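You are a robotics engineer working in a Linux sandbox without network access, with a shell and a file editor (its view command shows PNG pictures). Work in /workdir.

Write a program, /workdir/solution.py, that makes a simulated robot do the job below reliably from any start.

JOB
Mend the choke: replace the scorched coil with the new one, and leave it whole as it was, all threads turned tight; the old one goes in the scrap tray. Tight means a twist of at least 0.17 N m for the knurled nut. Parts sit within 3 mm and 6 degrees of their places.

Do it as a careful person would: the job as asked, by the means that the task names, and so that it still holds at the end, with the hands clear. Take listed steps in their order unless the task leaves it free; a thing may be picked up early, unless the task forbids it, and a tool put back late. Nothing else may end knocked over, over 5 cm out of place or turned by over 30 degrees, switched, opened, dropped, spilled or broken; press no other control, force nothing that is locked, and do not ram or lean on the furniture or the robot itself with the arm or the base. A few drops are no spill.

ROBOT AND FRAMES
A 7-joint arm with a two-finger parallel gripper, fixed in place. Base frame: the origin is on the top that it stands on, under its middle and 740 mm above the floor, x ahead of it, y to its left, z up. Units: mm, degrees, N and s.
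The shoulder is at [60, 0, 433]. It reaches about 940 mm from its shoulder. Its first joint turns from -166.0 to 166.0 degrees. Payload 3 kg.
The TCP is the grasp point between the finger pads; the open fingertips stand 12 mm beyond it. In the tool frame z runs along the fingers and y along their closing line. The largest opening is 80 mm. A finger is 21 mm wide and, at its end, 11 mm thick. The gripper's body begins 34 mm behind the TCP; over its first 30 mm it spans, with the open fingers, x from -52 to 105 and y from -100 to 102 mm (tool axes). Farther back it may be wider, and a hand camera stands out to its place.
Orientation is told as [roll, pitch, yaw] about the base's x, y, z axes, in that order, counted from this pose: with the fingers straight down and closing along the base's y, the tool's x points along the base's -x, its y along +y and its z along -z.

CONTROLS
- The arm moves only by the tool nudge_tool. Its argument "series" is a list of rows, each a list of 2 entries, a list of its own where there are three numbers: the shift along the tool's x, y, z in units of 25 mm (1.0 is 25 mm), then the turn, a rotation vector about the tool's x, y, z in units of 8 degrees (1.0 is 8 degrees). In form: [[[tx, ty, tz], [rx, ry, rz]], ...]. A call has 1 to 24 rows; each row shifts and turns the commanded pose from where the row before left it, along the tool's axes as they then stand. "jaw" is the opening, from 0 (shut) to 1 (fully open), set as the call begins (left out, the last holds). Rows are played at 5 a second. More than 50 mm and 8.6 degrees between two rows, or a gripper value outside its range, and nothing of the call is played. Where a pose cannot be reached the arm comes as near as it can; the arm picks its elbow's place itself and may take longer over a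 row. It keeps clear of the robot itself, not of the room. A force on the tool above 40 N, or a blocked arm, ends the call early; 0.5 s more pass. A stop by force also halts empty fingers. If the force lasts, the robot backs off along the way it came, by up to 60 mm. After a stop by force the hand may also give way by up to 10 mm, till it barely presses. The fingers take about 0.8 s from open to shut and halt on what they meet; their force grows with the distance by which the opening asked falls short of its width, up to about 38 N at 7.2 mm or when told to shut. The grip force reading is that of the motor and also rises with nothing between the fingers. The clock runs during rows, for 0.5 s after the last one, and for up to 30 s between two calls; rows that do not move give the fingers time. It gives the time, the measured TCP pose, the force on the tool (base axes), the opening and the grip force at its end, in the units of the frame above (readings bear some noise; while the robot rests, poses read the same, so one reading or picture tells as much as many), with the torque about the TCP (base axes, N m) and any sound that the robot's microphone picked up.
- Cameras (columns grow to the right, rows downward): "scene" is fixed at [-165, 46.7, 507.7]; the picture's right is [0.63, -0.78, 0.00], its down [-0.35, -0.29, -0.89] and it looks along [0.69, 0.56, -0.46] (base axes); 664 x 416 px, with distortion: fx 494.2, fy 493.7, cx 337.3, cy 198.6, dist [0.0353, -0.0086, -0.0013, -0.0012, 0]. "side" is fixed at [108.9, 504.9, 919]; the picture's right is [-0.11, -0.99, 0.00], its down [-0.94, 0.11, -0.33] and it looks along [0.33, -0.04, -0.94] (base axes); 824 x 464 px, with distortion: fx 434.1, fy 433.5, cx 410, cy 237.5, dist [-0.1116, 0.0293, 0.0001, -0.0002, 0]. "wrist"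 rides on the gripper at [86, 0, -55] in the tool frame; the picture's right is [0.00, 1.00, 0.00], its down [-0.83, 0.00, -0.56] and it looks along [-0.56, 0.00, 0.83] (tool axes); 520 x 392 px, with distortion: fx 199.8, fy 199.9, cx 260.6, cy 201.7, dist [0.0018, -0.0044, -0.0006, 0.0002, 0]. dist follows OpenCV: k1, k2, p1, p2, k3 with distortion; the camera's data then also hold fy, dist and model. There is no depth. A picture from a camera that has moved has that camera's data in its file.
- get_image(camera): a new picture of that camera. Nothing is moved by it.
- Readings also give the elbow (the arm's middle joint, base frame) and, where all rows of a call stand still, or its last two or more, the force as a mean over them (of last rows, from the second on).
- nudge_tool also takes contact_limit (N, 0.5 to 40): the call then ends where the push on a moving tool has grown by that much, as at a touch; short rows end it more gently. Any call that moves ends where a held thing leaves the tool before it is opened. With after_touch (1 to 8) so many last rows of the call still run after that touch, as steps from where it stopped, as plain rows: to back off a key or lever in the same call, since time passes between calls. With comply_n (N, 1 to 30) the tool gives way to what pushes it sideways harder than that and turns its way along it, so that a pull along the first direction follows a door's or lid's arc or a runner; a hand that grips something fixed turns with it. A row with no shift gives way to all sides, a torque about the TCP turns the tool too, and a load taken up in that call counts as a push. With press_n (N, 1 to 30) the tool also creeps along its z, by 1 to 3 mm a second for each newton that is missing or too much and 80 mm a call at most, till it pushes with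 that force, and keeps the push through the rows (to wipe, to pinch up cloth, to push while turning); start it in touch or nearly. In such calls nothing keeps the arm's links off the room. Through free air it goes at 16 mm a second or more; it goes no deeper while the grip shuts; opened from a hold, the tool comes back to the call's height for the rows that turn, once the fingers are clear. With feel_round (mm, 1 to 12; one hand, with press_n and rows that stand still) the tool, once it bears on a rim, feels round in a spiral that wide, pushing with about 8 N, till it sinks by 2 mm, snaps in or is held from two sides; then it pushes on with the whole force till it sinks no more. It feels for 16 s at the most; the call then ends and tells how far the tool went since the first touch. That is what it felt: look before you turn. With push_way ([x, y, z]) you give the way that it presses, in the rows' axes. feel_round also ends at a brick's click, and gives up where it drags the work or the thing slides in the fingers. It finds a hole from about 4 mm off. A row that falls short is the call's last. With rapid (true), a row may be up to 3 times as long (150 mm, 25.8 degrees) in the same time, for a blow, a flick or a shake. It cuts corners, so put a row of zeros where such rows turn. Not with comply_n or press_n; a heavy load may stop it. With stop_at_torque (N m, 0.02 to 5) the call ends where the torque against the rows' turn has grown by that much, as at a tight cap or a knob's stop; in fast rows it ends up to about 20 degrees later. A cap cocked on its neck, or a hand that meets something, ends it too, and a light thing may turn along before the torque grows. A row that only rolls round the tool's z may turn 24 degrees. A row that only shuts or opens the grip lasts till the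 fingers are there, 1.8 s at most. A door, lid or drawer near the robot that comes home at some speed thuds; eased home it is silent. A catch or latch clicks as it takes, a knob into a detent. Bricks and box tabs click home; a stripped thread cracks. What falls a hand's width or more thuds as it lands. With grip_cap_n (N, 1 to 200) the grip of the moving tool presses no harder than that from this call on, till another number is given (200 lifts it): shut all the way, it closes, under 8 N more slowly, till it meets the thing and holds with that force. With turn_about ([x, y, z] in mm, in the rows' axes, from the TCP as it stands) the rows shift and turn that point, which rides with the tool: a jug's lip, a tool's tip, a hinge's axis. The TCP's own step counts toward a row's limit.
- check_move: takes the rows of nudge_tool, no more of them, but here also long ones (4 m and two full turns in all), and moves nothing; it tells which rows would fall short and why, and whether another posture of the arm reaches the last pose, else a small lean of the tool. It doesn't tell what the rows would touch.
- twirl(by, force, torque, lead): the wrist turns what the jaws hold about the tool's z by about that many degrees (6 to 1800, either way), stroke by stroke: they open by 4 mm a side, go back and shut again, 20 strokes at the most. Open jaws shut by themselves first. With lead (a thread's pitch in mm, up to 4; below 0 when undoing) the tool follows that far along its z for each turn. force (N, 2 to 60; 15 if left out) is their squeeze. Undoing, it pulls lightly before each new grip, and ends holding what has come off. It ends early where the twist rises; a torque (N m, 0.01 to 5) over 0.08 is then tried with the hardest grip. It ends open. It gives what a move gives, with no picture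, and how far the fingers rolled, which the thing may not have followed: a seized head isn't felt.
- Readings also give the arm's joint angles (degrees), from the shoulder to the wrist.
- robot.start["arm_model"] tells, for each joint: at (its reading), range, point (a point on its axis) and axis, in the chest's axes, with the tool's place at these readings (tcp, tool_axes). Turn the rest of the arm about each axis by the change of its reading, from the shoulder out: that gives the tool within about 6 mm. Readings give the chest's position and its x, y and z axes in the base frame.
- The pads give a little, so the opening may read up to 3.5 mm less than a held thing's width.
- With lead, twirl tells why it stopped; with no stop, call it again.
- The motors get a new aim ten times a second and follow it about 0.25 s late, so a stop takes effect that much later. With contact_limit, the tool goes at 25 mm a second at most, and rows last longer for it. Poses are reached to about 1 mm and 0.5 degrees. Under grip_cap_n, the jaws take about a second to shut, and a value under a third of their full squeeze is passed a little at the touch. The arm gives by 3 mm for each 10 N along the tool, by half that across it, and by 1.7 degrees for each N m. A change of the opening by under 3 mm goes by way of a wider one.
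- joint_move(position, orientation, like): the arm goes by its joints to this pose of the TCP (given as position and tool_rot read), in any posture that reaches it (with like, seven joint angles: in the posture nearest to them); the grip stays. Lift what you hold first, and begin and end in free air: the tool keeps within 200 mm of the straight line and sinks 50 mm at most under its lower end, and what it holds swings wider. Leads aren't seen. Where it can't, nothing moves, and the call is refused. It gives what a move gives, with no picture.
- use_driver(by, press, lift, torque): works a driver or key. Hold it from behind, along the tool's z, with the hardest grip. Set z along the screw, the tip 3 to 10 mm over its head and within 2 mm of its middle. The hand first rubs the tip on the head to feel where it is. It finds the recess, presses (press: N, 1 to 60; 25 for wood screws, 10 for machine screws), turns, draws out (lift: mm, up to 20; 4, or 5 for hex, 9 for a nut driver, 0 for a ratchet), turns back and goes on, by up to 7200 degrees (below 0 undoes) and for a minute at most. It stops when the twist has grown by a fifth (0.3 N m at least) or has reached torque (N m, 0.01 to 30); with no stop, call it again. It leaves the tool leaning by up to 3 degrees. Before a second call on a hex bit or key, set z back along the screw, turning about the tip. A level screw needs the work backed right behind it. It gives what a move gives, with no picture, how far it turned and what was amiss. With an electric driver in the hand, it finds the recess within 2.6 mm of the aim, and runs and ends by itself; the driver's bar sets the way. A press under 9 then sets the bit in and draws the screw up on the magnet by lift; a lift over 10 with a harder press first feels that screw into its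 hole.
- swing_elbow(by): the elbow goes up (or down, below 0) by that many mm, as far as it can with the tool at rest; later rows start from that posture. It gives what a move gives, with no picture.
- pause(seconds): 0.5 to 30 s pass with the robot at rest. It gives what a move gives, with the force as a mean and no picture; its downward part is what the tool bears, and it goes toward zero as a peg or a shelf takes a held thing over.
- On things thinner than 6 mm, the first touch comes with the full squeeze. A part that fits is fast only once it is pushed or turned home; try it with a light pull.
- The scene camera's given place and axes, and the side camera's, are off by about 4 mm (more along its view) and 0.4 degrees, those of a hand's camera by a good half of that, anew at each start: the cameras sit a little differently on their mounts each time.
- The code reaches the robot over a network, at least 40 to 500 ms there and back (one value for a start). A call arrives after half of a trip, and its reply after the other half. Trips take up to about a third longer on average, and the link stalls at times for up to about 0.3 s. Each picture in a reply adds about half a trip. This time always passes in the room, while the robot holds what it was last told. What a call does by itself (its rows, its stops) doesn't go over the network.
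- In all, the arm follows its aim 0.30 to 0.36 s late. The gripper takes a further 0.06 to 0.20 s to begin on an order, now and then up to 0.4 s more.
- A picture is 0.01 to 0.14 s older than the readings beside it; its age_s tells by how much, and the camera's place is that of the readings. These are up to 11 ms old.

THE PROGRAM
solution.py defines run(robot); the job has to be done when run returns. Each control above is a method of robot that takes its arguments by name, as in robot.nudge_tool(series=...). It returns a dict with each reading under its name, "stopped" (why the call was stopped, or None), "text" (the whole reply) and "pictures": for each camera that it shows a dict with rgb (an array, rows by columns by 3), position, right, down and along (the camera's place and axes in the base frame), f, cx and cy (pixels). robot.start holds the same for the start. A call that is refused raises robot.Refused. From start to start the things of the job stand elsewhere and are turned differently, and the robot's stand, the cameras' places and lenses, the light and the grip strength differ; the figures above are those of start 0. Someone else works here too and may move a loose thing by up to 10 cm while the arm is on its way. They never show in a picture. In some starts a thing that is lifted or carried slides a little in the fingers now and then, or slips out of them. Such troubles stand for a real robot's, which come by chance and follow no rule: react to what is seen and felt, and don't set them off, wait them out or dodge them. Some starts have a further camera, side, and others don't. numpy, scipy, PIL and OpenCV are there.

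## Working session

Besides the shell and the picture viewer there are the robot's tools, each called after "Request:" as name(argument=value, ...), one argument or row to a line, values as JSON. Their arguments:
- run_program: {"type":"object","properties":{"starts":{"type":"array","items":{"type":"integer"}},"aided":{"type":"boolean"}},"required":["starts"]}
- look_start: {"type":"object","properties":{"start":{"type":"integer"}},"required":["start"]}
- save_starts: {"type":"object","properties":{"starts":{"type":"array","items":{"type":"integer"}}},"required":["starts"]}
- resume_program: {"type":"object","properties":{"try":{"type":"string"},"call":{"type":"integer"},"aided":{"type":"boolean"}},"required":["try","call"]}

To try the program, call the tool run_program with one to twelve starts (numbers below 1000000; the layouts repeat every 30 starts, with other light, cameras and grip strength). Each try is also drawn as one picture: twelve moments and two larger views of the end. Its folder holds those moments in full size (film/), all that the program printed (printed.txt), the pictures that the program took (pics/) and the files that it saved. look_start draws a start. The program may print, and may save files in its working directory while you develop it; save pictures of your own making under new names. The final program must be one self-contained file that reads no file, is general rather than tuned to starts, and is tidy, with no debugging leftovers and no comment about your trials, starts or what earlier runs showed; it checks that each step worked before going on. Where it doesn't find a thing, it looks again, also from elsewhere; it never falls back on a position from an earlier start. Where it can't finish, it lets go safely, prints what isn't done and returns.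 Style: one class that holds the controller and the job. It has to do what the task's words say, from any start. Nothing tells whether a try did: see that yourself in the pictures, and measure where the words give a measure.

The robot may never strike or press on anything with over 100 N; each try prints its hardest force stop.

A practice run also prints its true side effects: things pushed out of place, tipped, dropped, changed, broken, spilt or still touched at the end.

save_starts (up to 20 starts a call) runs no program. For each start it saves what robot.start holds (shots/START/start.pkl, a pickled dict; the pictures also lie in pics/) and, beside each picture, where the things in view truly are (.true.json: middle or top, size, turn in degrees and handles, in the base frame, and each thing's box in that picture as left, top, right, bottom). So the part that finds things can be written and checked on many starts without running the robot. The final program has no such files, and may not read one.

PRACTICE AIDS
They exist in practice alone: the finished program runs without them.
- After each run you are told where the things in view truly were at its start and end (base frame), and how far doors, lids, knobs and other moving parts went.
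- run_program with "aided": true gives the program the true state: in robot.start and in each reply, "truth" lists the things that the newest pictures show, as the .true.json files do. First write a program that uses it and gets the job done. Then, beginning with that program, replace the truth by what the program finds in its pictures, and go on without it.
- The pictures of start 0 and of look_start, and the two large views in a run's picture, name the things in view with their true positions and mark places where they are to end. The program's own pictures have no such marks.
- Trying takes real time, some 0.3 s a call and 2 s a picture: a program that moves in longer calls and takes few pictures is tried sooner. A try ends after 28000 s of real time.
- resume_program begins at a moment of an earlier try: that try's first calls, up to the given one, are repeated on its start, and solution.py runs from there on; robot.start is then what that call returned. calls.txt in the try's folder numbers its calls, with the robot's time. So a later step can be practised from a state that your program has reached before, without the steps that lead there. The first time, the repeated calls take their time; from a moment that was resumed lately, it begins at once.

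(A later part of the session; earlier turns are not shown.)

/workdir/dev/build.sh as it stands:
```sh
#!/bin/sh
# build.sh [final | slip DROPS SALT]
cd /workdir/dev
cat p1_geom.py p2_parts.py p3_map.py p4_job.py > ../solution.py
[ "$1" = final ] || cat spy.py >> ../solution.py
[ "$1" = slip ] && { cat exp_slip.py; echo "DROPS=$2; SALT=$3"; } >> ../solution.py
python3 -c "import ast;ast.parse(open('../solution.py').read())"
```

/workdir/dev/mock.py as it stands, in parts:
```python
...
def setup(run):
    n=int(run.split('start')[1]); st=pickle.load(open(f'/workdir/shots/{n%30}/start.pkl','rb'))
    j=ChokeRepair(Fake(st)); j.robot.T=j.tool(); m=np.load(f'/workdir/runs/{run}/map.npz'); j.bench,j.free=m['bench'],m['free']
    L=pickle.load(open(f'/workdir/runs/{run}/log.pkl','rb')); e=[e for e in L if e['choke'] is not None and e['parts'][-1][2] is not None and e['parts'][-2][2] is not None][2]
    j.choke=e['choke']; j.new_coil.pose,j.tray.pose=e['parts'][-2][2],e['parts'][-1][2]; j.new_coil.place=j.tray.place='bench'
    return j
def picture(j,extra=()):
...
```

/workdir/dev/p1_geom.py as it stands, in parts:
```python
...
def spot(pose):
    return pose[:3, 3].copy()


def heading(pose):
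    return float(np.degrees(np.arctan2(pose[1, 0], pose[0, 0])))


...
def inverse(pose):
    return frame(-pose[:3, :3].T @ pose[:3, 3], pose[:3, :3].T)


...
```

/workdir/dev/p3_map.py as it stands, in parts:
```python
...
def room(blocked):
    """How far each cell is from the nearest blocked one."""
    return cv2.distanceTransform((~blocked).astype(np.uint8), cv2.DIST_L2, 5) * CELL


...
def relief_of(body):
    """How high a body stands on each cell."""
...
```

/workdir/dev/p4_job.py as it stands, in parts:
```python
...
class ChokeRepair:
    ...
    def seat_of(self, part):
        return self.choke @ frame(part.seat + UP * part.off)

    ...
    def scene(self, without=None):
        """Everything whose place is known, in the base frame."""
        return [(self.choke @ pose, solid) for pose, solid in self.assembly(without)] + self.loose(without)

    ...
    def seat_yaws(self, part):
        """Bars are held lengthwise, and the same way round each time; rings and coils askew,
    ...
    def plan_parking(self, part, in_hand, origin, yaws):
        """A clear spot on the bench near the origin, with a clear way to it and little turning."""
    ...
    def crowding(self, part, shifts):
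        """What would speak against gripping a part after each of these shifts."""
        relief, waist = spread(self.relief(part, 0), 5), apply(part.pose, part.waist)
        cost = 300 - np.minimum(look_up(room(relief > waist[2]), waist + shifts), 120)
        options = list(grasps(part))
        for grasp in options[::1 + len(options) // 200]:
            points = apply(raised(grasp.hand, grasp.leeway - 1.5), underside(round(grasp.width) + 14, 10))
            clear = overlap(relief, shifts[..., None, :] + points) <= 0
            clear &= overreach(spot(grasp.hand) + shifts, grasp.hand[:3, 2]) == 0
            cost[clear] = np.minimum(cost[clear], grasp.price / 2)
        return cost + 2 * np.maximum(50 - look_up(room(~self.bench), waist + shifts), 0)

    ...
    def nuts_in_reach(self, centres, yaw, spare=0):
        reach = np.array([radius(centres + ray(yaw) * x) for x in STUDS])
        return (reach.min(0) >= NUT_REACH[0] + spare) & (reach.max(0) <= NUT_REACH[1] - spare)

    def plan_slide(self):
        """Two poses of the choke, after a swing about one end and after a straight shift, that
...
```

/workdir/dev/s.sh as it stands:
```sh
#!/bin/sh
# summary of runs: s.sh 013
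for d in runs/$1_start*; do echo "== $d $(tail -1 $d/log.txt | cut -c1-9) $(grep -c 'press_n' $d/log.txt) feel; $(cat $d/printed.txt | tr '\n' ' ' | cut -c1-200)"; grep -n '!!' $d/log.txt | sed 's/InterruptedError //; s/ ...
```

View /tmp/a.png

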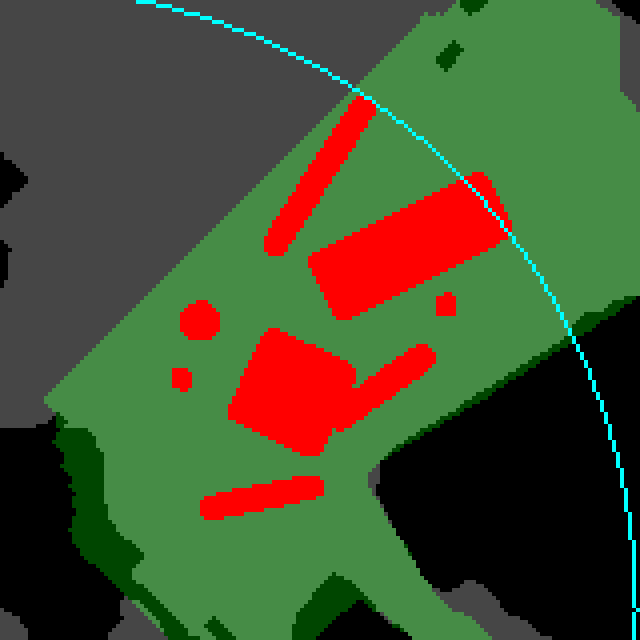

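```bash
cd /workdir; sed -i 's/options\[::1 + len(options) \/\/ 200\]/options[::1 + len(options) \/\/ 250]/' dev/p4_job.py; cat > /tmp/t3.py <<'E'
exec(open('/workdir/dev/loc.py').read())
done=set(); ims=[]
for f in sorted(glob.glob('/workdir/runs/*/map.npz'),reverse=True):
    run=f.split('/')[-2]; n=int(run.split('start')[1])
    if n in done or int(run[:3])>20: continue
    done.add(n)
    try:
        j=setup(run); j.bench=j.bench&(room(relief_of(j.scene())>0)<220)
        if not j.nuts_in_reach(spot(j.choke),heading(j.choke)): j.choke=j.plan_slide()[-1]
        for P in (*j.bars,j.rings[1],*j.nuts): j.plan_parking(P,inverse(P.grip),spot(j.seat_of(P)),j.seat_yaws(P))
        im=picture(j); cv2.putText(im,str(n),(5,20),0,0.6,(255,255,255)); ims.append(cv2.resize(im,(240,240),interpolation=cv2.INTER_AREA))
    except Exception as e: print(run,repr(e))
ims+=[ims[0]*0]*(30-len(ims))
cv2.imwrite('/tmp/a.png',np.vstack([np.hstack(ims[i:i+6]) for i in range(0,30,6)]))
E
time python3 /tmp/t3.py; dev/build.sh slip 2 1
```

```text
real	1m55.492s
user	1m41.744s
sys	0m1.550s
```

View /tmp/a.png

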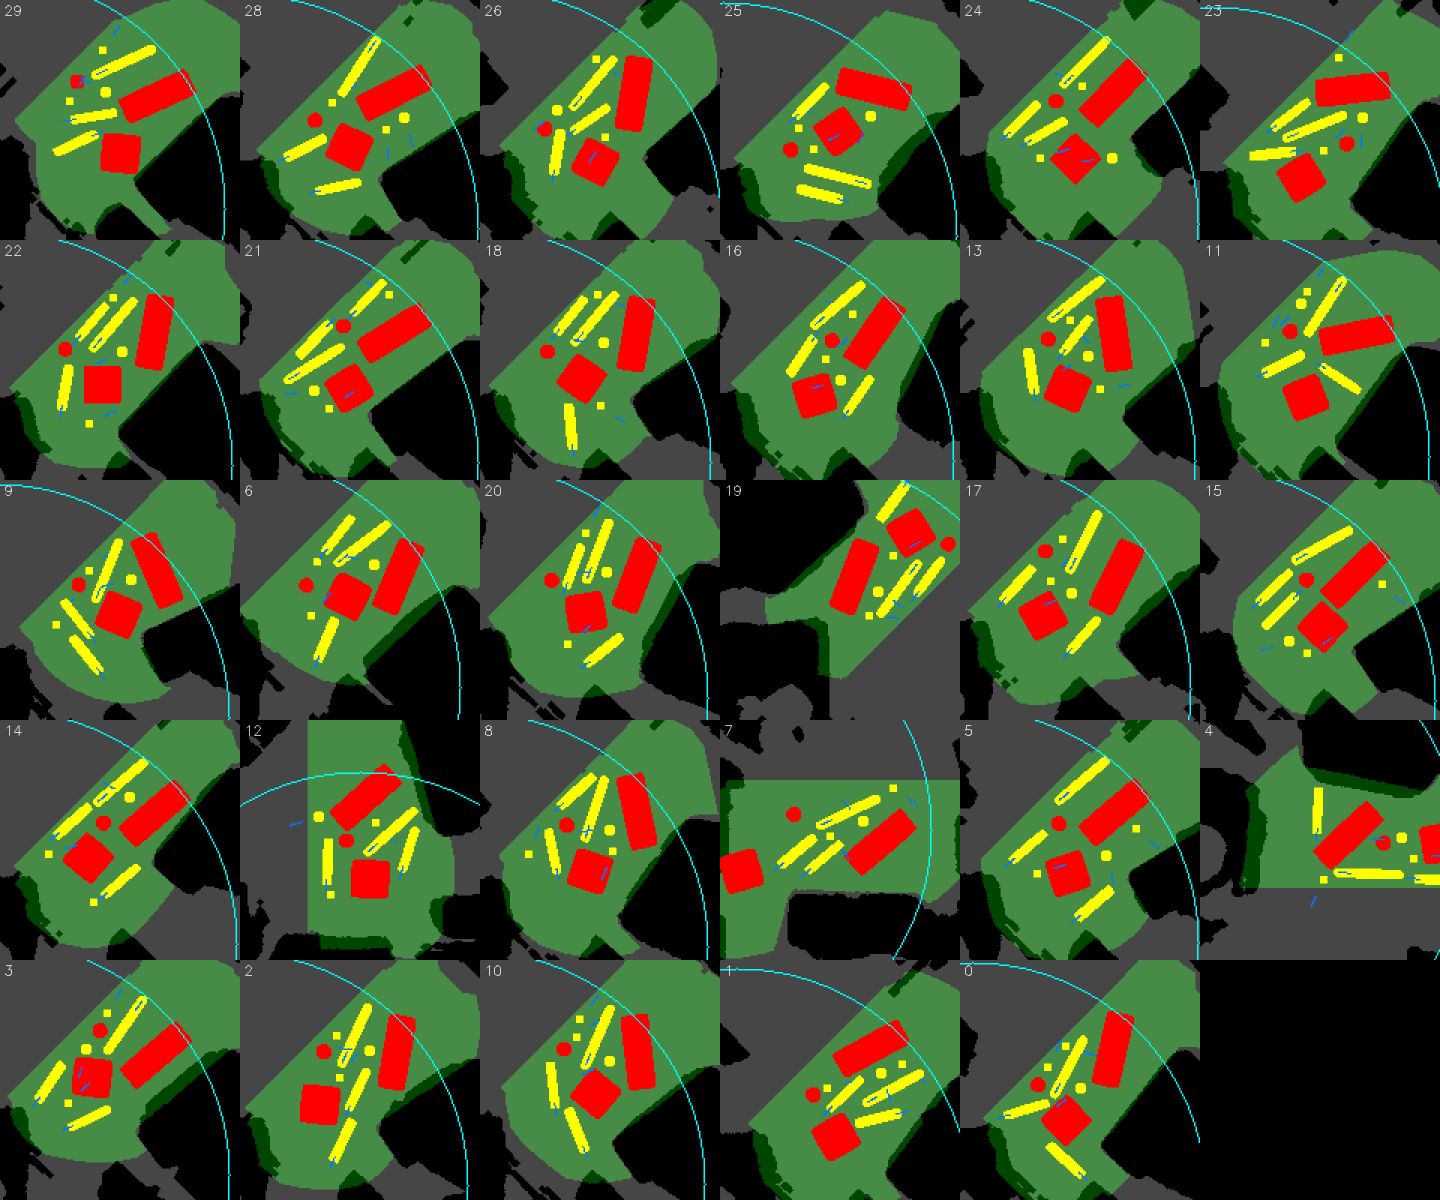

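Request:
run_program(
  starts=[0,1,2,3,4,5,7,8,10,12,19,27],
  aided=true,
)

```text
start 0: the program ran to its end; ended at 1255 s after 516 calls; force stops 0; side effects: none; picture: runs/023_start0/film.png
truly, at the start (base frame, mm): choke core middle [577.0, 536.0, 57.0], turned -103.0 degrees; red choke coil middle [590.0, 595.0, 39.0], turned -103.0 degrees; spacer ring middle [590.0, 595.0, 62.0], turned -103.0 degrees; new coil middle [278.0, 371.0, 17.0], turned -122.0 degrees; spacer ring middle [577.0, 536.0, 62.0], turned -103.0 degrees; blue choke coil middle [563.0, 478.0, 39.0], turned -103.0 degrees; spacer ring middle [563.0, 478.0, 62.0], turned -103.0 degrees; iron yoke middle [577.0, 536.0, 74.0], turned -103.0 degrees; insulating bar middle [577.0, 536.0, 86.0], turned -103.0 degrees; clamp bar middle [577.0, 536.0, 96.0], turned -103.0 degrees; knurled nut middle [599.0, 636.0, 111.0], turned -103.0 degrees; knurled nut middle [554.0, 437.0, 111.0], turned -103.0 degrees; scorched coil middle [577.0, 536.0, 39.0], turned -103.0 degrees; scrap tray top [372.0, 254.0, 4.0], turned 44.0 degrees; scrap tray middle [372.0, 254.0, 15.0], turned 44.0 degrees
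truly, at the end (base frame, mm): choke core middle [574.0, 534.0, 57.0], turned -104.0 degrees; red choke coil middle [588.0, 592.0, 39.0], turned -104.0 degrees; spacer ring middle [588.0, 592.0, 62.0], turned -104.0 degrees; new coil middle [574.0, 534.0, 39.0], turned -176.0 degrees; spacer ring middle [574.0, 534.0, 62.0], turned -104.0 degrees; blue choke coil middle [560.0, 476.0, 39.0], turned -104.0 degrees; spacer ring middle [560.0, 476.0, 62.0], turned -104.0 degrees; iron yoke middle [574.0, 534.0, 74.0], turned 77.0 degrees; insulating bar middle [573.0, 534.0, 86.0], turned -104.0 degrees; clamp bar middle [573.0, 533.0, 96.0], turned -104.0 degrees; knurled nut middle [598.0, 633.0, 111.0], turned 154.0 degrees; knurled nut middle [550.0, 435.0, 111.0], turned 144.0 degrees; scorched coil middle [371.0, 253.0, 21.0], turned -100.0 degrees; scrap tray top [372.0, 254.0, 4.0], turned 44.0 degrees; leaflet middle [700.0, 270.0, 133.0], turned -128.0 degrees; scrap tray middle [372.0, 254.0, 15.0], turned 44.0 degrees
The choke is mended and the scorched coil is in the tray.

start 1: the program ran to its end; ended at 1950 s after 683 calls; force stops 3, the hardest at 40 N; side effects: none; picture: runs/023_start1/film.png
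truly, at the start (base frame, mm): choke core middle [507.0, 514.0, 57.0], turned -151.0 degrees; red choke coil middle [560.0, 543.0, 39.0], turned -151.0 degrees; spacer ring middle [560.0, 543.0, 62.0], turned -151.0 degrees; new coil middle [313.0, 358.0, 17.0], turned -62.0 degrees; spacer ring middle [507.0, 514.0, 62.0], turned -151.0 degrees; blue choke coil middle [455.0, 485.0, 39.0], turned -151.0 degrees; spacer ring middle [455.0, 485.0, 62.0], turned -151.0 degrees; iron yoke middle [507.0, 514.0, 74.0], turned -151.0 degrees; insulating bar middle [507.0, 514.0, 86.0], turned -151.0 degrees; clamp bar middle [507.0, 514.0, 96.0], turned -151.0 degrees; knurled nut middle [597.0, 563.0, 111.0], turned -151.0 degrees; knurled nut middle [418.0, 465.0, 111.0], turned -151.0 degrees; scorched coil middle [507.0, 514.0, 39.0], turned -151.0 degrees; scrap tray top [389.0, 220.0, 4.0], turned -150.0 degrees; scrap tray middle [389.0, 220.0, 15.0], turned -150.0 degrees
truly, at the end (base frame, mm): choke core middle [478.0, 542.0, 57.0], turned -141.0 degrees; red choke coil middle [524.0, 579.0, 39.0], turned -143.0 degrees; spacer ring middle [524.0, 580.0, 62.0], turned 106.0 degrees; new coil middle [478.0, 542.0, 39.0], turned -32.0 degrees; spacer ring middle [478.0, 541.0, 62.0], turned -142.0 degrees; blue choke coil middle [432.0, 504.0, 39.0], turned -140.0 degrees; spacer ring middle [432.0, 504.0, 62.0], turned -140.0 degrees; iron yoke middle [258.0, 295.0, 7.0], turned -147.0 degrees; insulating bar middle [453.0, 306.0, 5.0], turned -155.0 degrees; clamp bar middle [592.0, 370.0, 5.0], turned -140.0 degrees; knurled nut middle [660.0, 498.0, 10.0], turned -21.0 degrees; knurled nut middle [329.0, 439.0, 10.0], turned 74.0 degrees; scorched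 coil middle [396.0, 203.0, 21.0], turned -141.0 degrees; scrap tray top [397.0, 203.0, 4.0], turned -159.0 degrees; scrap tray middle [397.0, 203.0, 15.0], turned -159.0 degrees
Not done: putting on the iron yoke, and all that follows it: the bench is not clear for the iron yoke.

start 2: the program ran to its end; ended at 1402 s after 619 calls; force stops 0; side effects: none; picture: runs/023_start2/film.png
truly, at the start (base frame, mm): choke core middle [601.0, 444.0, 57.0], turned -100.0 degrees; red choke coil middle [611.0, 503.0, 39.0], turned -100.0 degrees; spacer ring middle [611.0, 503.0, 62.0], turned -100.0 degrees; new coil middle [356.0, 446.0, 17.0], turned 36.0 degrees; spacer ring middle [601.0, 444.0, 62.0], turned -100.0 degrees; blue choke coil middle [590.0, 385.0, 39.0], turned -100.0 degrees; spacer ring middle [590.0, 385.0, 62.0], turned -100.0 degrees; iron yoke middle [601.0, 444.0, 74.0], turned -100.0 degrees; insulating bar middle [601.0, 444.0, 86.0], turned -100.0 degrees; clamp bar middle [601.0, 444.0, 96.0], turned -100.0 degrees; knurled nut middle [618.0, 545.0, 111.0], turned -100.0 degrees; knurled nut middle [583.0, 344.0, 111.0], turned -100.0 degrees; scorched coil middle [601.0, 444.0, 39.0], turned -100.0 degrees; scrap tray top [343.0, 270.0, 4.0], turned -96.0 degrees; parts bin middle [520.0, -95.0, 45.0], turned -135.0 degrees; cable tie packet middle [534.0, -109.0, 30.0], turned -139.0 degrees
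truly, at the end (base frame, mm): choke core middle [600.0, 444.0, 57.0], turned -100.0 degrees; red choke coil middle [610.0, 503.0, 39.0], turned -100.0 degrees; spacer ring middle [610.0, 503.0, 62.0], turned -100.0 degrees; new coil middle [599.0, 444.0, 39.0], turned -20.0 degrees; spacer ring middle [599.0, 445.0, 62.0], turned -100.0 degrees; blue choke coil middle [589.0, 385.0, 39.0], turned -100.0 degrees; spacer ring middle [589.0, 385.0, 62.0], turned -100.0 degrees; iron yoke middle [599.0, 444.0, 74.0], turned -100.0 degrees; insulating bar middle [600.0, 444.0, 86.0], turned -100.0 degrees; clamp bar middle [600.0, 443.0, 96.0], turned -100.0 degrees; knurled nut middle [617.0, 545.0, 111.0], turned 101.0 degrees; knurled nut middle [582.0, 344.0, 111.0], turned -160.0 degrees; scorched coil middle [344.0, 269.0, 21.0], turned -99.0 degrees; scrap tray top [343.0, 270.0, 4.0], turned -96.0 degrees; leaflet middle [763.0, 235.0, 133.0], turned -147.0 degrees; scrap tray middle [343.0, 270.0, 15.0], turned -96.0 degrees
The choke is mended and the scorched coil is in the tray.

start 3: the program ran to its end; ended at 2639 s after 948 calls; force stops 10, the hardest at 96 N; side effects: pressed on repair bench with the arm or base; picture: runs/023_start3/film.png
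truly, at the start (base frame, mm): choke core middle [616.0, 456.0, 57.0], turned -140.0 degrees; red choke coil middle [661.0, 495.0, 39.0], turned -140.0 degrees; spacer ring middle [661.0, 495.0, 62.0], turned -140.0 degrees; new coil middle [406.0, 480.0, 17.0], turned 140.0 degrees; spacer ring middle [616.0, 456.0, 62.0], turned -140.0 degrees; blue choke coil middle [570.0, 417.0, 39.0], turned -140.0 degrees; spacer ring middle [570.0, 417.0, 62.0], turned -140.0 degrees; iron yoke middle [616.0, 456.0, 74.0], turned -140.0 degrees; insulating bar middle [616.0, 456.0, 86.0], turned -140.0 degrees; clamp bar middle [616.0, 456.0, 96.0], turned -140.0 degrees; knurled nut middle [693.0, 522.0, 111.0], turned -140.0 degrees; knurled nut middle [538.0, 390.0, 111.0], turned -140.0 degrees; scorched coil middle [616.0, 456.0, 39.0], turned -140.0 degrees; scrap tray top [382.0, 326.0, 4.0], turned 82.0 degrees; scrap tray middle [382.0, 326.0, 15.0], turned 82.0 degrees
truly, at the end (base frame, mm): choke core middle [588.0, 399.0, 57.0], turned -139.0 degrees; red choke coil middle [633.0, 438.0, 39.0], turned -139.0 degrees; spacer ring middle [633.0, 438.0, 62.0], turned -139.0 degrees; new coil middle [588.0, 399.0, 39.0], turned 87.0 degrees; spacer ring middle [589.0, 399.0, 62.0], turned -154.0 degrees; blue choke coil middle [542.0, 360.0, 39.0], turned -139.0 degrees; spacer ring middle [542.0, 360.0, 62.0], turned -139.0 degrees; iron yoke middle [588.0, 398.0, 74.0], turned 40.0 degrees; insulating bar middle [588.0, 398.0, 86.0], turned -140.0 degrees; clamp bar middle [591.0, 398.0, 105.0], turned -138.0 degrees; knurled nut middle [430.0, 541.0, 10.0], turned 105.0 degrees; knurled nut middle [463.0, 317.0, 13.0], turned 103.0 degrees; scorched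 coil middle [380.0, 324.0, 21.0], turned -139.0 degrees; scrap tray top [382.0, 326.0, 4.0], turned 82.0 degrees; parts bin middle [520.0, -95.0, 45.0], turned -135.0 degrees; cable tie packet middle [534.0, -110.0, 30.0], turned -139.0 degrees
Not done: putting on the knurled nut, and all that follows it: the arm was stopped on its way.

start 4: the program ran to its end; ended at 383 s after 160 calls; force stops 0; side effects: none; picture: runs/023_start4/film.png
truly, at the start (base frame, mm): choke core middle [343.0, 49.0, 57.0], turned 43.0 degrees; red choke coil middle [299.0, 8.0, 39.0], turned 43.0 degrees; spacer ring middle [299.0, 8.0, 62.0], turned 43.0 degrees; new coil middle [579.0, 32.0, 17.0], turned 33.0 degrees; spacer ring middle [343.0, 49.0, 62.0], turned 43.0 degrees; blue choke coil middle [387.0, 90.0, 39.0], turned 43.0 degrees; spacer ring middle [387.0, 90.0, 62.0], turned 43.0 degrees; iron yoke middle [343.0, 49.0, 74.0], turned 43.0 degrees; insulating bar middle [343.0, 49.0, 86.0], turned 43.0 degrees; clamp bar middle [343.0, 49.0, 96.0], turned 43.0 degrees; knurled nut middle [269.0, -20.0, 111.0], turned 43.0 degrees; knurled nut middle [418.0, 118.0, 111.0], turned 43.0 degrees; scorched coil middle [343.0, 49.0, 39.0], turned 43.0 degrees; scrap tray top [771.0, 29.0, 4.0], turned 10.0 degrees
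truly, at the end (base frame, mm): choke core middle [459.0, 56.0, 57.0], turned 41.0 degrees; red choke coil middle [413.0, 17.0, 39.0], turned 41.0 degrees; spacer ring middle [413.0, 17.0, 62.0], turned 41.0 degrees; new coil middle [579.0, 32.0, 17.0], turned 33.0 degrees; spacer ring middle [459.0, 56.0, 62.0], turned 41.0 degrees; blue choke coil middle [504.0, 95.0, 39.0], turned 41.0 degrees; spacer ring middle [504.0, 95.0, 62.0], turned 41.0 degrees; iron yoke middle [654.0, -68.0, 7.0], turned 14.0 degrees; insulating bar middle [361.0, 141.0, 5.0], turned 86.0 degrees; clamp bar middle [549.0, -60.0, 5.0], turned 11.0 degrees; knurled nut middle [391.0, -89.0, 10.0], turned 172.0 degrees; knurled nut middle [690.0, 100.0, 10.0], turned -165.0 degrees; scorched coil middle [459.0, 56.0, 39.0], turned 41.0 degrees; scrap tray top [778.0, 49.0, 4.0], turned 1.0 degrees; scrap tray middle [778.0, 49.0, 15.0], turned 1.0 degrees
Not done: taking off the iron yoke, and all that follows it: there is no room on the bench for the iron yoke.

start 5: the program ran to its end; ended at 1142 s after 544 calls; force stops 0; side effects: none; picture: runs/023_start5/film.png
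truly, at the start (base frame, mm): choke core middle [575.0, 450.0, 57.0], turned -139.0 degrees; red choke coil middle [621.0, 489.0, 39.0], turned -139.0 degrees; spacer ring middle [621.0, 489.0, 62.0], turned -139.0 degrees; new coil middle [372.0, 396.0, 17.0], turned -15.0 degrees; spacer ring middle [575.0, 450.0, 62.0], turned -139.0 degrees; blue choke coil middle [530.0, 411.0, 39.0], turned -139.0 degrees; spacer ring middle [530.0, 411.0, 62.0], turned -139.0 degrees; iron yoke middle [575.0, 450.0, 74.0], turned -139.0 degrees; insulating bar middle [575.0, 450.0, 86.0], turned -139.0 degrees; clamp bar middle [575.0, 450.0, 96.0], turned -139.0 degrees; knurled nut middle [653.0, 517.0, 111.0], turned -139.0 degrees; knurled nut middle [498.0, 384.0, 111.0], turned -139.0 degrees; scorched coil middle [575.0, 450.0, 39.0], turned -139.0 degrees; scrap tray top [404.0, 230.0, 4.0], turned -162.0 degrees
truly, at the end (base frame, mm): choke core middle [570.0, 449.0, 57.0], turned -140.0 degrees; red choke coil middle [616.0, 487.0, 39.0], turned -140.0 degrees; spacer ring middle [616.0, 487.0, 62.0], turned -140.0 degrees; new coil middle [570.0, 449.0, 39.0], turned -40.0 degrees; spacer ring middle [571.0, 449.0, 62.0], turned -140.0 degrees; blue choke coil middle [524.0, 409.0, 39.0], turned -140.0 degrees; spacer ring middle [524.0, 409.0, 62.0], turned -140.0 degrees; iron yoke middle [570.0, 449.0, 74.0], turned -140.0 degrees; insulating bar middle [571.0, 449.0, 86.0], turned -140.0 degrees; clamp bar middle [571.0, 449.0, 96.0], turned -139.0 degrees; knurled nut middle [648.0, 515.0, 111.0], turned 63.0 degrees; knurled nut middle [493.0, 382.0, 111.0], turned 74.0 degrees; scorched coil middle [404.0, 229.0, 21.0], turned 0.0 degrees; scrap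 tray top [401.0, 231.0, 4.0], turned -162.0 degrees; leaflet middle [833.0, 252.0, 133.0], turned -149.0 degrees; scrap tray middle [401.0, 231.0, 15.0], turned -162.0 degrees
The choke is mended and the scorched coil is in the tray.

start 7: the program ran to its end; ended at 911 s after 362 calls; force stops 2, the hardest at 40 N; side effects: none; picture: runs/023_start7/film.png
truly, at the start (base frame, mm): choke core middle [669.0, -39.0, 57.0], turned -140.0 degrees; red choke coil middle [714.0, 0.0, 39.0], turned -140.0 degrees; spacer ring middle [714.0, 0.0, 62.0], turned -140.0 degrees; new coil middle [379.0, 51.0, 17.0], turned -1.0 degrees; spacer ring middle [669.0, -39.0, 62.0], turned -140.0 degrees; blue choke coil middle [623.0, -78.0, 39.0], turned -140.0 degrees; spacer ring middle [623.0, -78.0, 62.0], turned -140.0 degrees; iron yoke middle [669.0, -39.0, 74.0], turned -140.0 degrees; insulating bar middle [669.0, -39.0, 86.0], turned -140.0 degrees; clamp bar middle [669.0, -39.0, 96.0], turned -140.0 degrees; knurled nut middle [746.0, 27.0, 111.0], turned -140.0 degrees; knurled nut middle [591.0, -105.0, 111.0], turned -140.0 degrees; scorched coil middle [669.0, -39.0, 39.0], turned -140.0 degrees; scrap tray top [204.0, -131.0, 4.0], turned -164.0 degrees; leaflet middle [583.0, -306.0, 133.0], turned 178.0 degrees; scrap tray middle [204.0, -131.0, 15.0], turned -164.0 degrees
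truly, at the end (base frame, mm): choke core middle [669.0, -39.0, 57.0], turned -140.0 degrees; red choke coil middle [715.0, 0.0, 39.0], turned -140.0 degrees; spacer ring middle [715.0, 0.0, 62.0], turned -140.0 degrees; new coil middle [379.0, 51.0, 17.0], turned -1.0 degrees; spacer ring middle [611.0, 29.0, 6.0], turned 171.0 degrees; blue choke coil middle [623.0, -78.0, 39.0], turned -140.0 degrees; spacer ring middle [623.0, -78.0, 62.0], turned -140.0 degrees; iron yoke middle [501.0, 120.0, 7.0], turned -170.0 degrees; insulating bar middle [480.0, -50.0, 5.0], turned -155.0 degrees; clamp bar middle [561.0, 60.0, 5.0], turned -155.0 degrees; knurled nut middle [710.0, 140.0, 10.0], turned 39.0 degrees; knurled nut middle [410.0, -20.0, 10.0], turned 58.0 degrees; scorched coil middle [175.0, -91.0, 25.0], turned -160.0 degrees; scrap tray top [188.0, -114.0, 4.0], turned -165.0 degrees; scrap tray middle [188.0, -114.0, 15.0], turned -165.0 degrees; parts bin middle [50.0, -385.0, 45.0], turned 180.0 degrees
Not done: putting the scorched coil in the tray, and all that follows it: the arm was stopped on its way.

start 8: the program ran to its end; ended at 2104 s after 752 calls; force stops 0; side effects: none; picture: runs/023_start8/film.png
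truly, at the start (base frame, mm): choke core middle [601.0, 452.0, 57.0], turned -78.0 degrees; red choke coil middle [589.0, 511.0, 39.0], turned -78.0 degrees; spacer ring middle [589.0, 511.0, 62.0], turned -78.0 degrees; new coil middle [368.0, 406.0, 17.0], turned -99.0 degrees; spacer ring middle [601.0, 452.0, 62.0], turned -78.0 degrees; blue choke coil middle [614.0, 393.0, 39.0], turned -78.0 degrees; spacer ring middle [614.0, 393.0, 62.0], turned -78.0 degrees; iron yoke middle [601.0, 452.0, 74.0], turned -78.0 degrees; insulating bar middle [601.0, 452.0, 86.0], turned -78.0 degrees; clamp bar middle [601.0, 452.0, 96.0], turned -78.0 degrees; knurled nut middle [580.0, 552.0, 111.0], turned -78.0 degrees; knurled nut middle [622.0, 352.0, 111.0], turned -78.0 degrees; scorched coil middle [601.0, 452.0, 39.0], turned -78.0 degrees; scrap tray top [444.0, 254.0, 4.0], turned -108.0 degrees; leaflet middle [739.0, 207.0, 133.0], turned -125.0 degrees; scrap tray middle [444.0, 254.0, 15.0], turned -108.0 degrees
truly, at the end (base frame, mm): choke core middle [601.0, 452.0, 57.0], turned -78.0 degrees; red choke coil middle [589.0, 511.0, 39.0], turned -78.0 degrees; spacer ring middle [589.0, 511.0, 62.0], turned -78.0 degrees; new coil middle [601.0, 453.0, 39.0], turned -157.0 degrees; spacer ring middle [601.0, 452.0, 62.0], turned -78.0 degrees; blue choke coil middle [614.0, 393.0, 39.0], turned -78.0 degrees; spacer ring middle [614.0, 393.0, 62.0], turned -78.0 degrees; iron yoke middle [601.0, 452.0, 74.0], turned -78.0 degrees; insulating bar middle [602.0, 452.0, 86.0], turned -78.0 degrees; clamp bar middle [450.0, 450.0, 5.0], turned -83.0 degrees; knurled nut middle [240.0, 310.0, 10.0], turned 165.0 degrees; knurled nut middle [520.0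, 321.0, 10.0], turned -6.0 degrees; scorched coil middle [444.0, 252.0, 21.0], turned -78.0 degrees; scrap tray top [444.0, 254.0, 4.0], turned -108.0 degrees; scrap tray middle [444.0, 254.0, 15.0], turned -108.0 degrees; leaflet middle [739.0, 207.0, 133.0], turned -125.0 degrees
Not done: putting on the clamp bar, and all that follows it: the clamp bar needs a new grip.

start 10: the program ran to its end; ended at 987 s after 477 calls; force stops 0; side effects: none; picture: runs/023_start10/film.png
truly, at the start (base frame, mm): choke core middle [662.0, 504.0, 57.0], turned -84.0 degrees; red choke coil middle [655.0, 564.0, 39.0], turned -84.0 degrees; spacer ring middle [655.0, 564.0, 62.0], turned -84.0 degrees; new coil middle [369.0, 449.0, 17.0], turned 88.0 degrees; spacer ring middle [662.0, 504.0, 62.0], turned -84.0 degrees; blue choke coil middle [668.0, 445.0, 39.0], turned -84.0 degrees; spacer ring middle [668.0, 445.0, 62.0], turned -84.0 degrees; iron yoke middle [662.0, 504.0, 74.0], turned -84.0 degrees; insulating bar middle [662.0, 504.0, 86.0], turned -84.0 degrees; clamp bar middle [662.0, 504.0, 96.0], turned -84.0 degrees; knurled nut middle [650.0, 606.0, 111.0], turned -84.0 degrees; knurled nut middle [673.0, 403.0, 111.0], turned -84.0 degrees; scorched coil middle [662.0, 504.0, 39.0], turned -84.0 degrees; scrap tray top [472.0, 301.0, 4.0], turned -39.0 degrees
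truly, at the end (base frame, mm): choke core middle [657.0, 502.0, 57.0], turned -84.0 degrees; red choke coil middle [651.0, 562.0, 39.0], turned -84.0 degrees; spacer ring middle [651.0, 562.0, 62.0], turned -84.0 degrees; new coil middle [657.0, 501.0, 39.0], turned 49.0 degrees; spacer ring middle [657.0, 502.0, 62.0], turned -85.0 degrees; blue choke coil middle [663.0, 442.0, 39.0], turned -84.0 degrees; spacer ring middle [663.0, 442.0, 62.0], turned -84.0 degrees; iron yoke middle [656.0, 502.0, 74.0], turned -84.0 degrees; insulating bar middle [657.0, 501.0, 86.0], turned -85.0 degrees; clamp bar middle [657.0, 502.0, 96.0], turned -84.0 degrees; knurled nut middle [646.0, 603.0, 111.0], turned 102.0 degrees; knurled nut middle [667.0, 400.0, 111.0], turned 126.0 degrees; scorched coil middle [474.0, 301.0, 21.0], turned -85.0 degrees; scrap tray top [473.0, 302.0, 4.0], turned -39.0 degrees; leaflet middle [755.0, 189.0, 133.0], turned -142.0 degrees; scrap tray middle [473.0, 302.0, 15.0], turned -39.0 degrees
The choke is mended and the scorched coil is in the tray.

start 12: the program ran to its end; ended at 1252 s after 524 calls; force stops 0; side effects: none; picture: runs/023_start12/film.png
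truly, at the start (base frame, mm): choke core middle [52.0, 729.0, 57.0], turned -118.0 degrees; red choke coil middle [80.0, 782.0, 39.0], turned -118.0 degrees; spacer ring middle [80.0, 782.0, 62.0], turned -118.0 degrees; new coil middle [13.0, 549.0, 17.0], turned -30.0 degrees; spacer ring middle [52.0, 729.0, 62.0], turned -118.0 degrees; blue choke coil middle [24.0, 676.0, 39.0], turned -118.0 degrees; spacer ring middle [24.0, 676.0, 62.0], turned -118.0 degrees; iron yoke middle [52.0, 729.0, 74.0], turned -118.0 degrees; insulating bar middle [52.0, 729.0, 86.0], turned -118.0 degrees; clamp bar middle [52.0, 729.0, 96.0], turned -118.0 degrees; knurled nut middle [100.0, 819.0, 111.0], turned -118.0 degrees; knurled nut middle [4.0, 639.0, 111.0], turned -118.0 degrees; scorched coil middle [52.0, 729.0, 39.0], turned -118.0 degrees; scrap tray top [91.0, 421.0, 4.0], turned -94.0 degrees
truly, at the end (base frame, mm): choke core middle [50.0, 733.0, 57.0], turned -117.0 degrees; red choke coil middle [77.0, 787.0, 39.0], turned -117.0 degrees; spacer ring middle [77.0, 787.0, 62.0], turned -117.0 degrees; new coil middle [50.0, 733.0, 39.0], turned 23.0 degrees; spacer ring middle [49.0, 734.0, 62.0], turned -118.0 degrees; blue choke coil middle [23.0, 680.0, 39.0], turned -117.0 degrees; spacer ring middle [23.0, 680.0, 62.0], turned -117.0 degrees; iron yoke middle [50.0, 733.0, 74.0], turned -117.0 degrees; insulating bar middle [50.0, 734.0, 86.0], turned -117.0 degrees; clamp bar middle [50.0, 733.0, 96.0], turned -117.0 degrees; knurled nut middle [96.0, 824.0, 111.0], turned 76.0 degrees; knurled nut middle [4.0, 642.0, 111.0], turned 99.0 degrees; scorched coil middle [91.0, 421.0, 21.0], turned -145.0 degrees; scrap tray top [91.0, 421.0,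 4.0], turned -94.0 degrees; leaflet middle [357.0, 800.0, 133.0], turned -74.0 degrees; scrap tray middle [91.0, 421.0, 15.0], turned -94.0 degrees
The choke is mended and the scorched coil is in the tray.

start 19: the program ran to its end; ended at 1134 s after 515 calls; force stops 0; side effects: none; picture: runs/023_start19/film.png
truly, at the start (base frame, mm): choke core middle [241.0, 380.0, 57.0], turned 69.0 degrees; red choke coil middle [220.0, 324.0, 39.0], turned 69.0 degrees; spacer ring middle [220.0, 324.0, 62.0], turned 69.0 degrees; new coil middle [555.0, 489.0, 17.0], turned -54.0 degrees; spacer ring middle [241.0, 380.0, 62.0], turned 69.0 degrees; blue choke coil middle [263.0, 436.0, 39.0], turned 69.0 degrees; spacer ring middle [263.0, 436.0, 62.0], turned 69.0 degrees; iron yoke middle [241.0, 380.0, 74.0], turned 69.0 degrees; insulating bar middle [241.0, 380.0, 86.0], turned 69.0 degrees; clamp bar middle [241.0, 380.0, 96.0], turned 69.0 degrees; knurled nut middle [205.0, 285.0, 111.0], turned 69.0 degrees; knurled nut middle [278.0, 475.0, 111.0], turned 69.0 degrees; scorched coil middle [241.0, 380.0, 39.0], turned 69.0 degrees; scrap tray top [430.0, 524.0, 4.0], turned 121.0 degrees; leaflet middle [63.0, 530.0, 133.0], turned 41.0 degrees
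truly, at the end (base frame, mm): choke core middle [241.0, 380.0, 57.0], turned 69.0 degrees; red choke coil middle [220.0, 324.0, 39.0], turned 69.0 degrees; spacer ring middle [220.0, 324.0, 62.0], turned 69.0 degrees; new coil middle [241.0, 379.0, 39.0], turned -5.0 degrees; spacer ring middle [241.0, 380.0, 62.0], turned 83.0 degrees; blue choke coil middle [262.0, 436.0, 39.0], turned 69.0 degrees; spacer ring middle [262.0, 436.0, 62.0], turned 69.0 degrees; iron yoke middle [240.0, 380.0, 74.0], turned 69.0 degrees; insulating bar middle [240.0, 380.0, 86.0], turned -111.0 degrees; clamp bar middle [240.0, 380.0, 96.0], turned 69.0 degrees; knurled nut middle [205.0, 284.0, 111.0], turned -87.0 degrees; knurled nut middle [277.0, 475.0, 111.0], turned -90.0 degrees; scorched coil middle [430.0, 525.0, 21.0], turned 69.0 degrees; scrap tray top [430.0, 524.0, 4.0], turned 121.0 degrees; leaflet middle [63.0, 530.0, 133.0], turned 41.0 degrees; scrap tray middle [430.0, 524.0, 15.0], turned 121.0 degrees
The choke is mended and the scorched coil is in the tray.

start 27: the program ran to its end; ended at 1615 s after 656 calls; force stops 0; side effects: none; picture: runs/023_start27/film.png
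truly, at the start (base frame, mm): choke core middle [234.0, 280.0, 57.0], turned 4.0 degrees; red choke coil middle [174.0, 275.0, 39.0], turned 4.0 degrees; spacer ring middle [174.0, 275.0, 62.0], turned 4.0 degrees; new coil middle [456.0, 444.0, 17.0], turned -26.0 degrees; spacer ring middle [234.0, 280.0, 62.0], turned 4.0 degrees; blue choke coil middle [293.0, 285.0, 39.0], turned 4.0 degrees; spacer ring middle [293.0, 285.0, 62.0], turned 4.0 degrees; iron yoke middle [234.0, 280.0, 74.0], turned 4.0 degrees; insulating bar middle [234.0, 280.0, 86.0], turned 4.0 degrees; clamp bar middle [234.0, 280.0, 96.0], turned 4.0 degrees; knurled nut middle [132.0, 272.0, 111.0], turned 4.0 degrees; knurled nut middle [335.0, 288.0, 111.0], turned 4.0 degrees; scorched coil middle [234.0, 280.0, 39.0], turned 4.0 degrees; scrap tray top [424.0, 587.0, 4.0], turned -158.0 degrees; leaflet middle [36.0, 582.0, 133.0], turned 46.0 degrees; scrap tray middle [424.0, 587.0, 15.0], turned -158.0 degrees
truly, at the end (base frame, mm): choke core middle [232.0, 278.0, 57.0], turned 4.0 degrees; red choke coil middle [172.0, 274.0, 39.0], turned 4.0 degrees; spacer ring middle [172.0, 274.0, 62.0], turned 4.0 degrees; new coil middle [233.0, 278.0, 39.0], turned -53.0 degrees; spacer ring middle [232.0, 277.0, 62.0], turned -6.0 degrees; blue choke coil middle [292.0, 282.0, 39.0], turned 4.0 degrees; spacer ring middle [292.0, 282.0, 62.0], turned 4.0 degrees; iron yoke middle [232.0, 277.0, 74.0], turned 4.0 degrees; insulating bar middle [233.0, 278.0, 86.0], turned 4.0 degrees; clamp bar middle [232.0, 278.0, 96.0], turned 4.0 degrees; knurled nut middle [130.0, 271.0, 111.0], turned -153.0 degrees; knurled nut middle [334.0, 284.0, 111.0], turned -119.0 degrees; scorched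 coil middle [422.0, 587.0, 21.0], turned 4.0 degrees; scrap tray top [425.0, 588.0, 4.0], turned -158.0 degrees; leaflet middle [36.0, 582.0, 133.0], turned 46.0 degrees; scrap tray middle [425.0, 588.0, 15.0], turned -158.0 degrees
The choke is mended and the scorched coil is in the tray.
```

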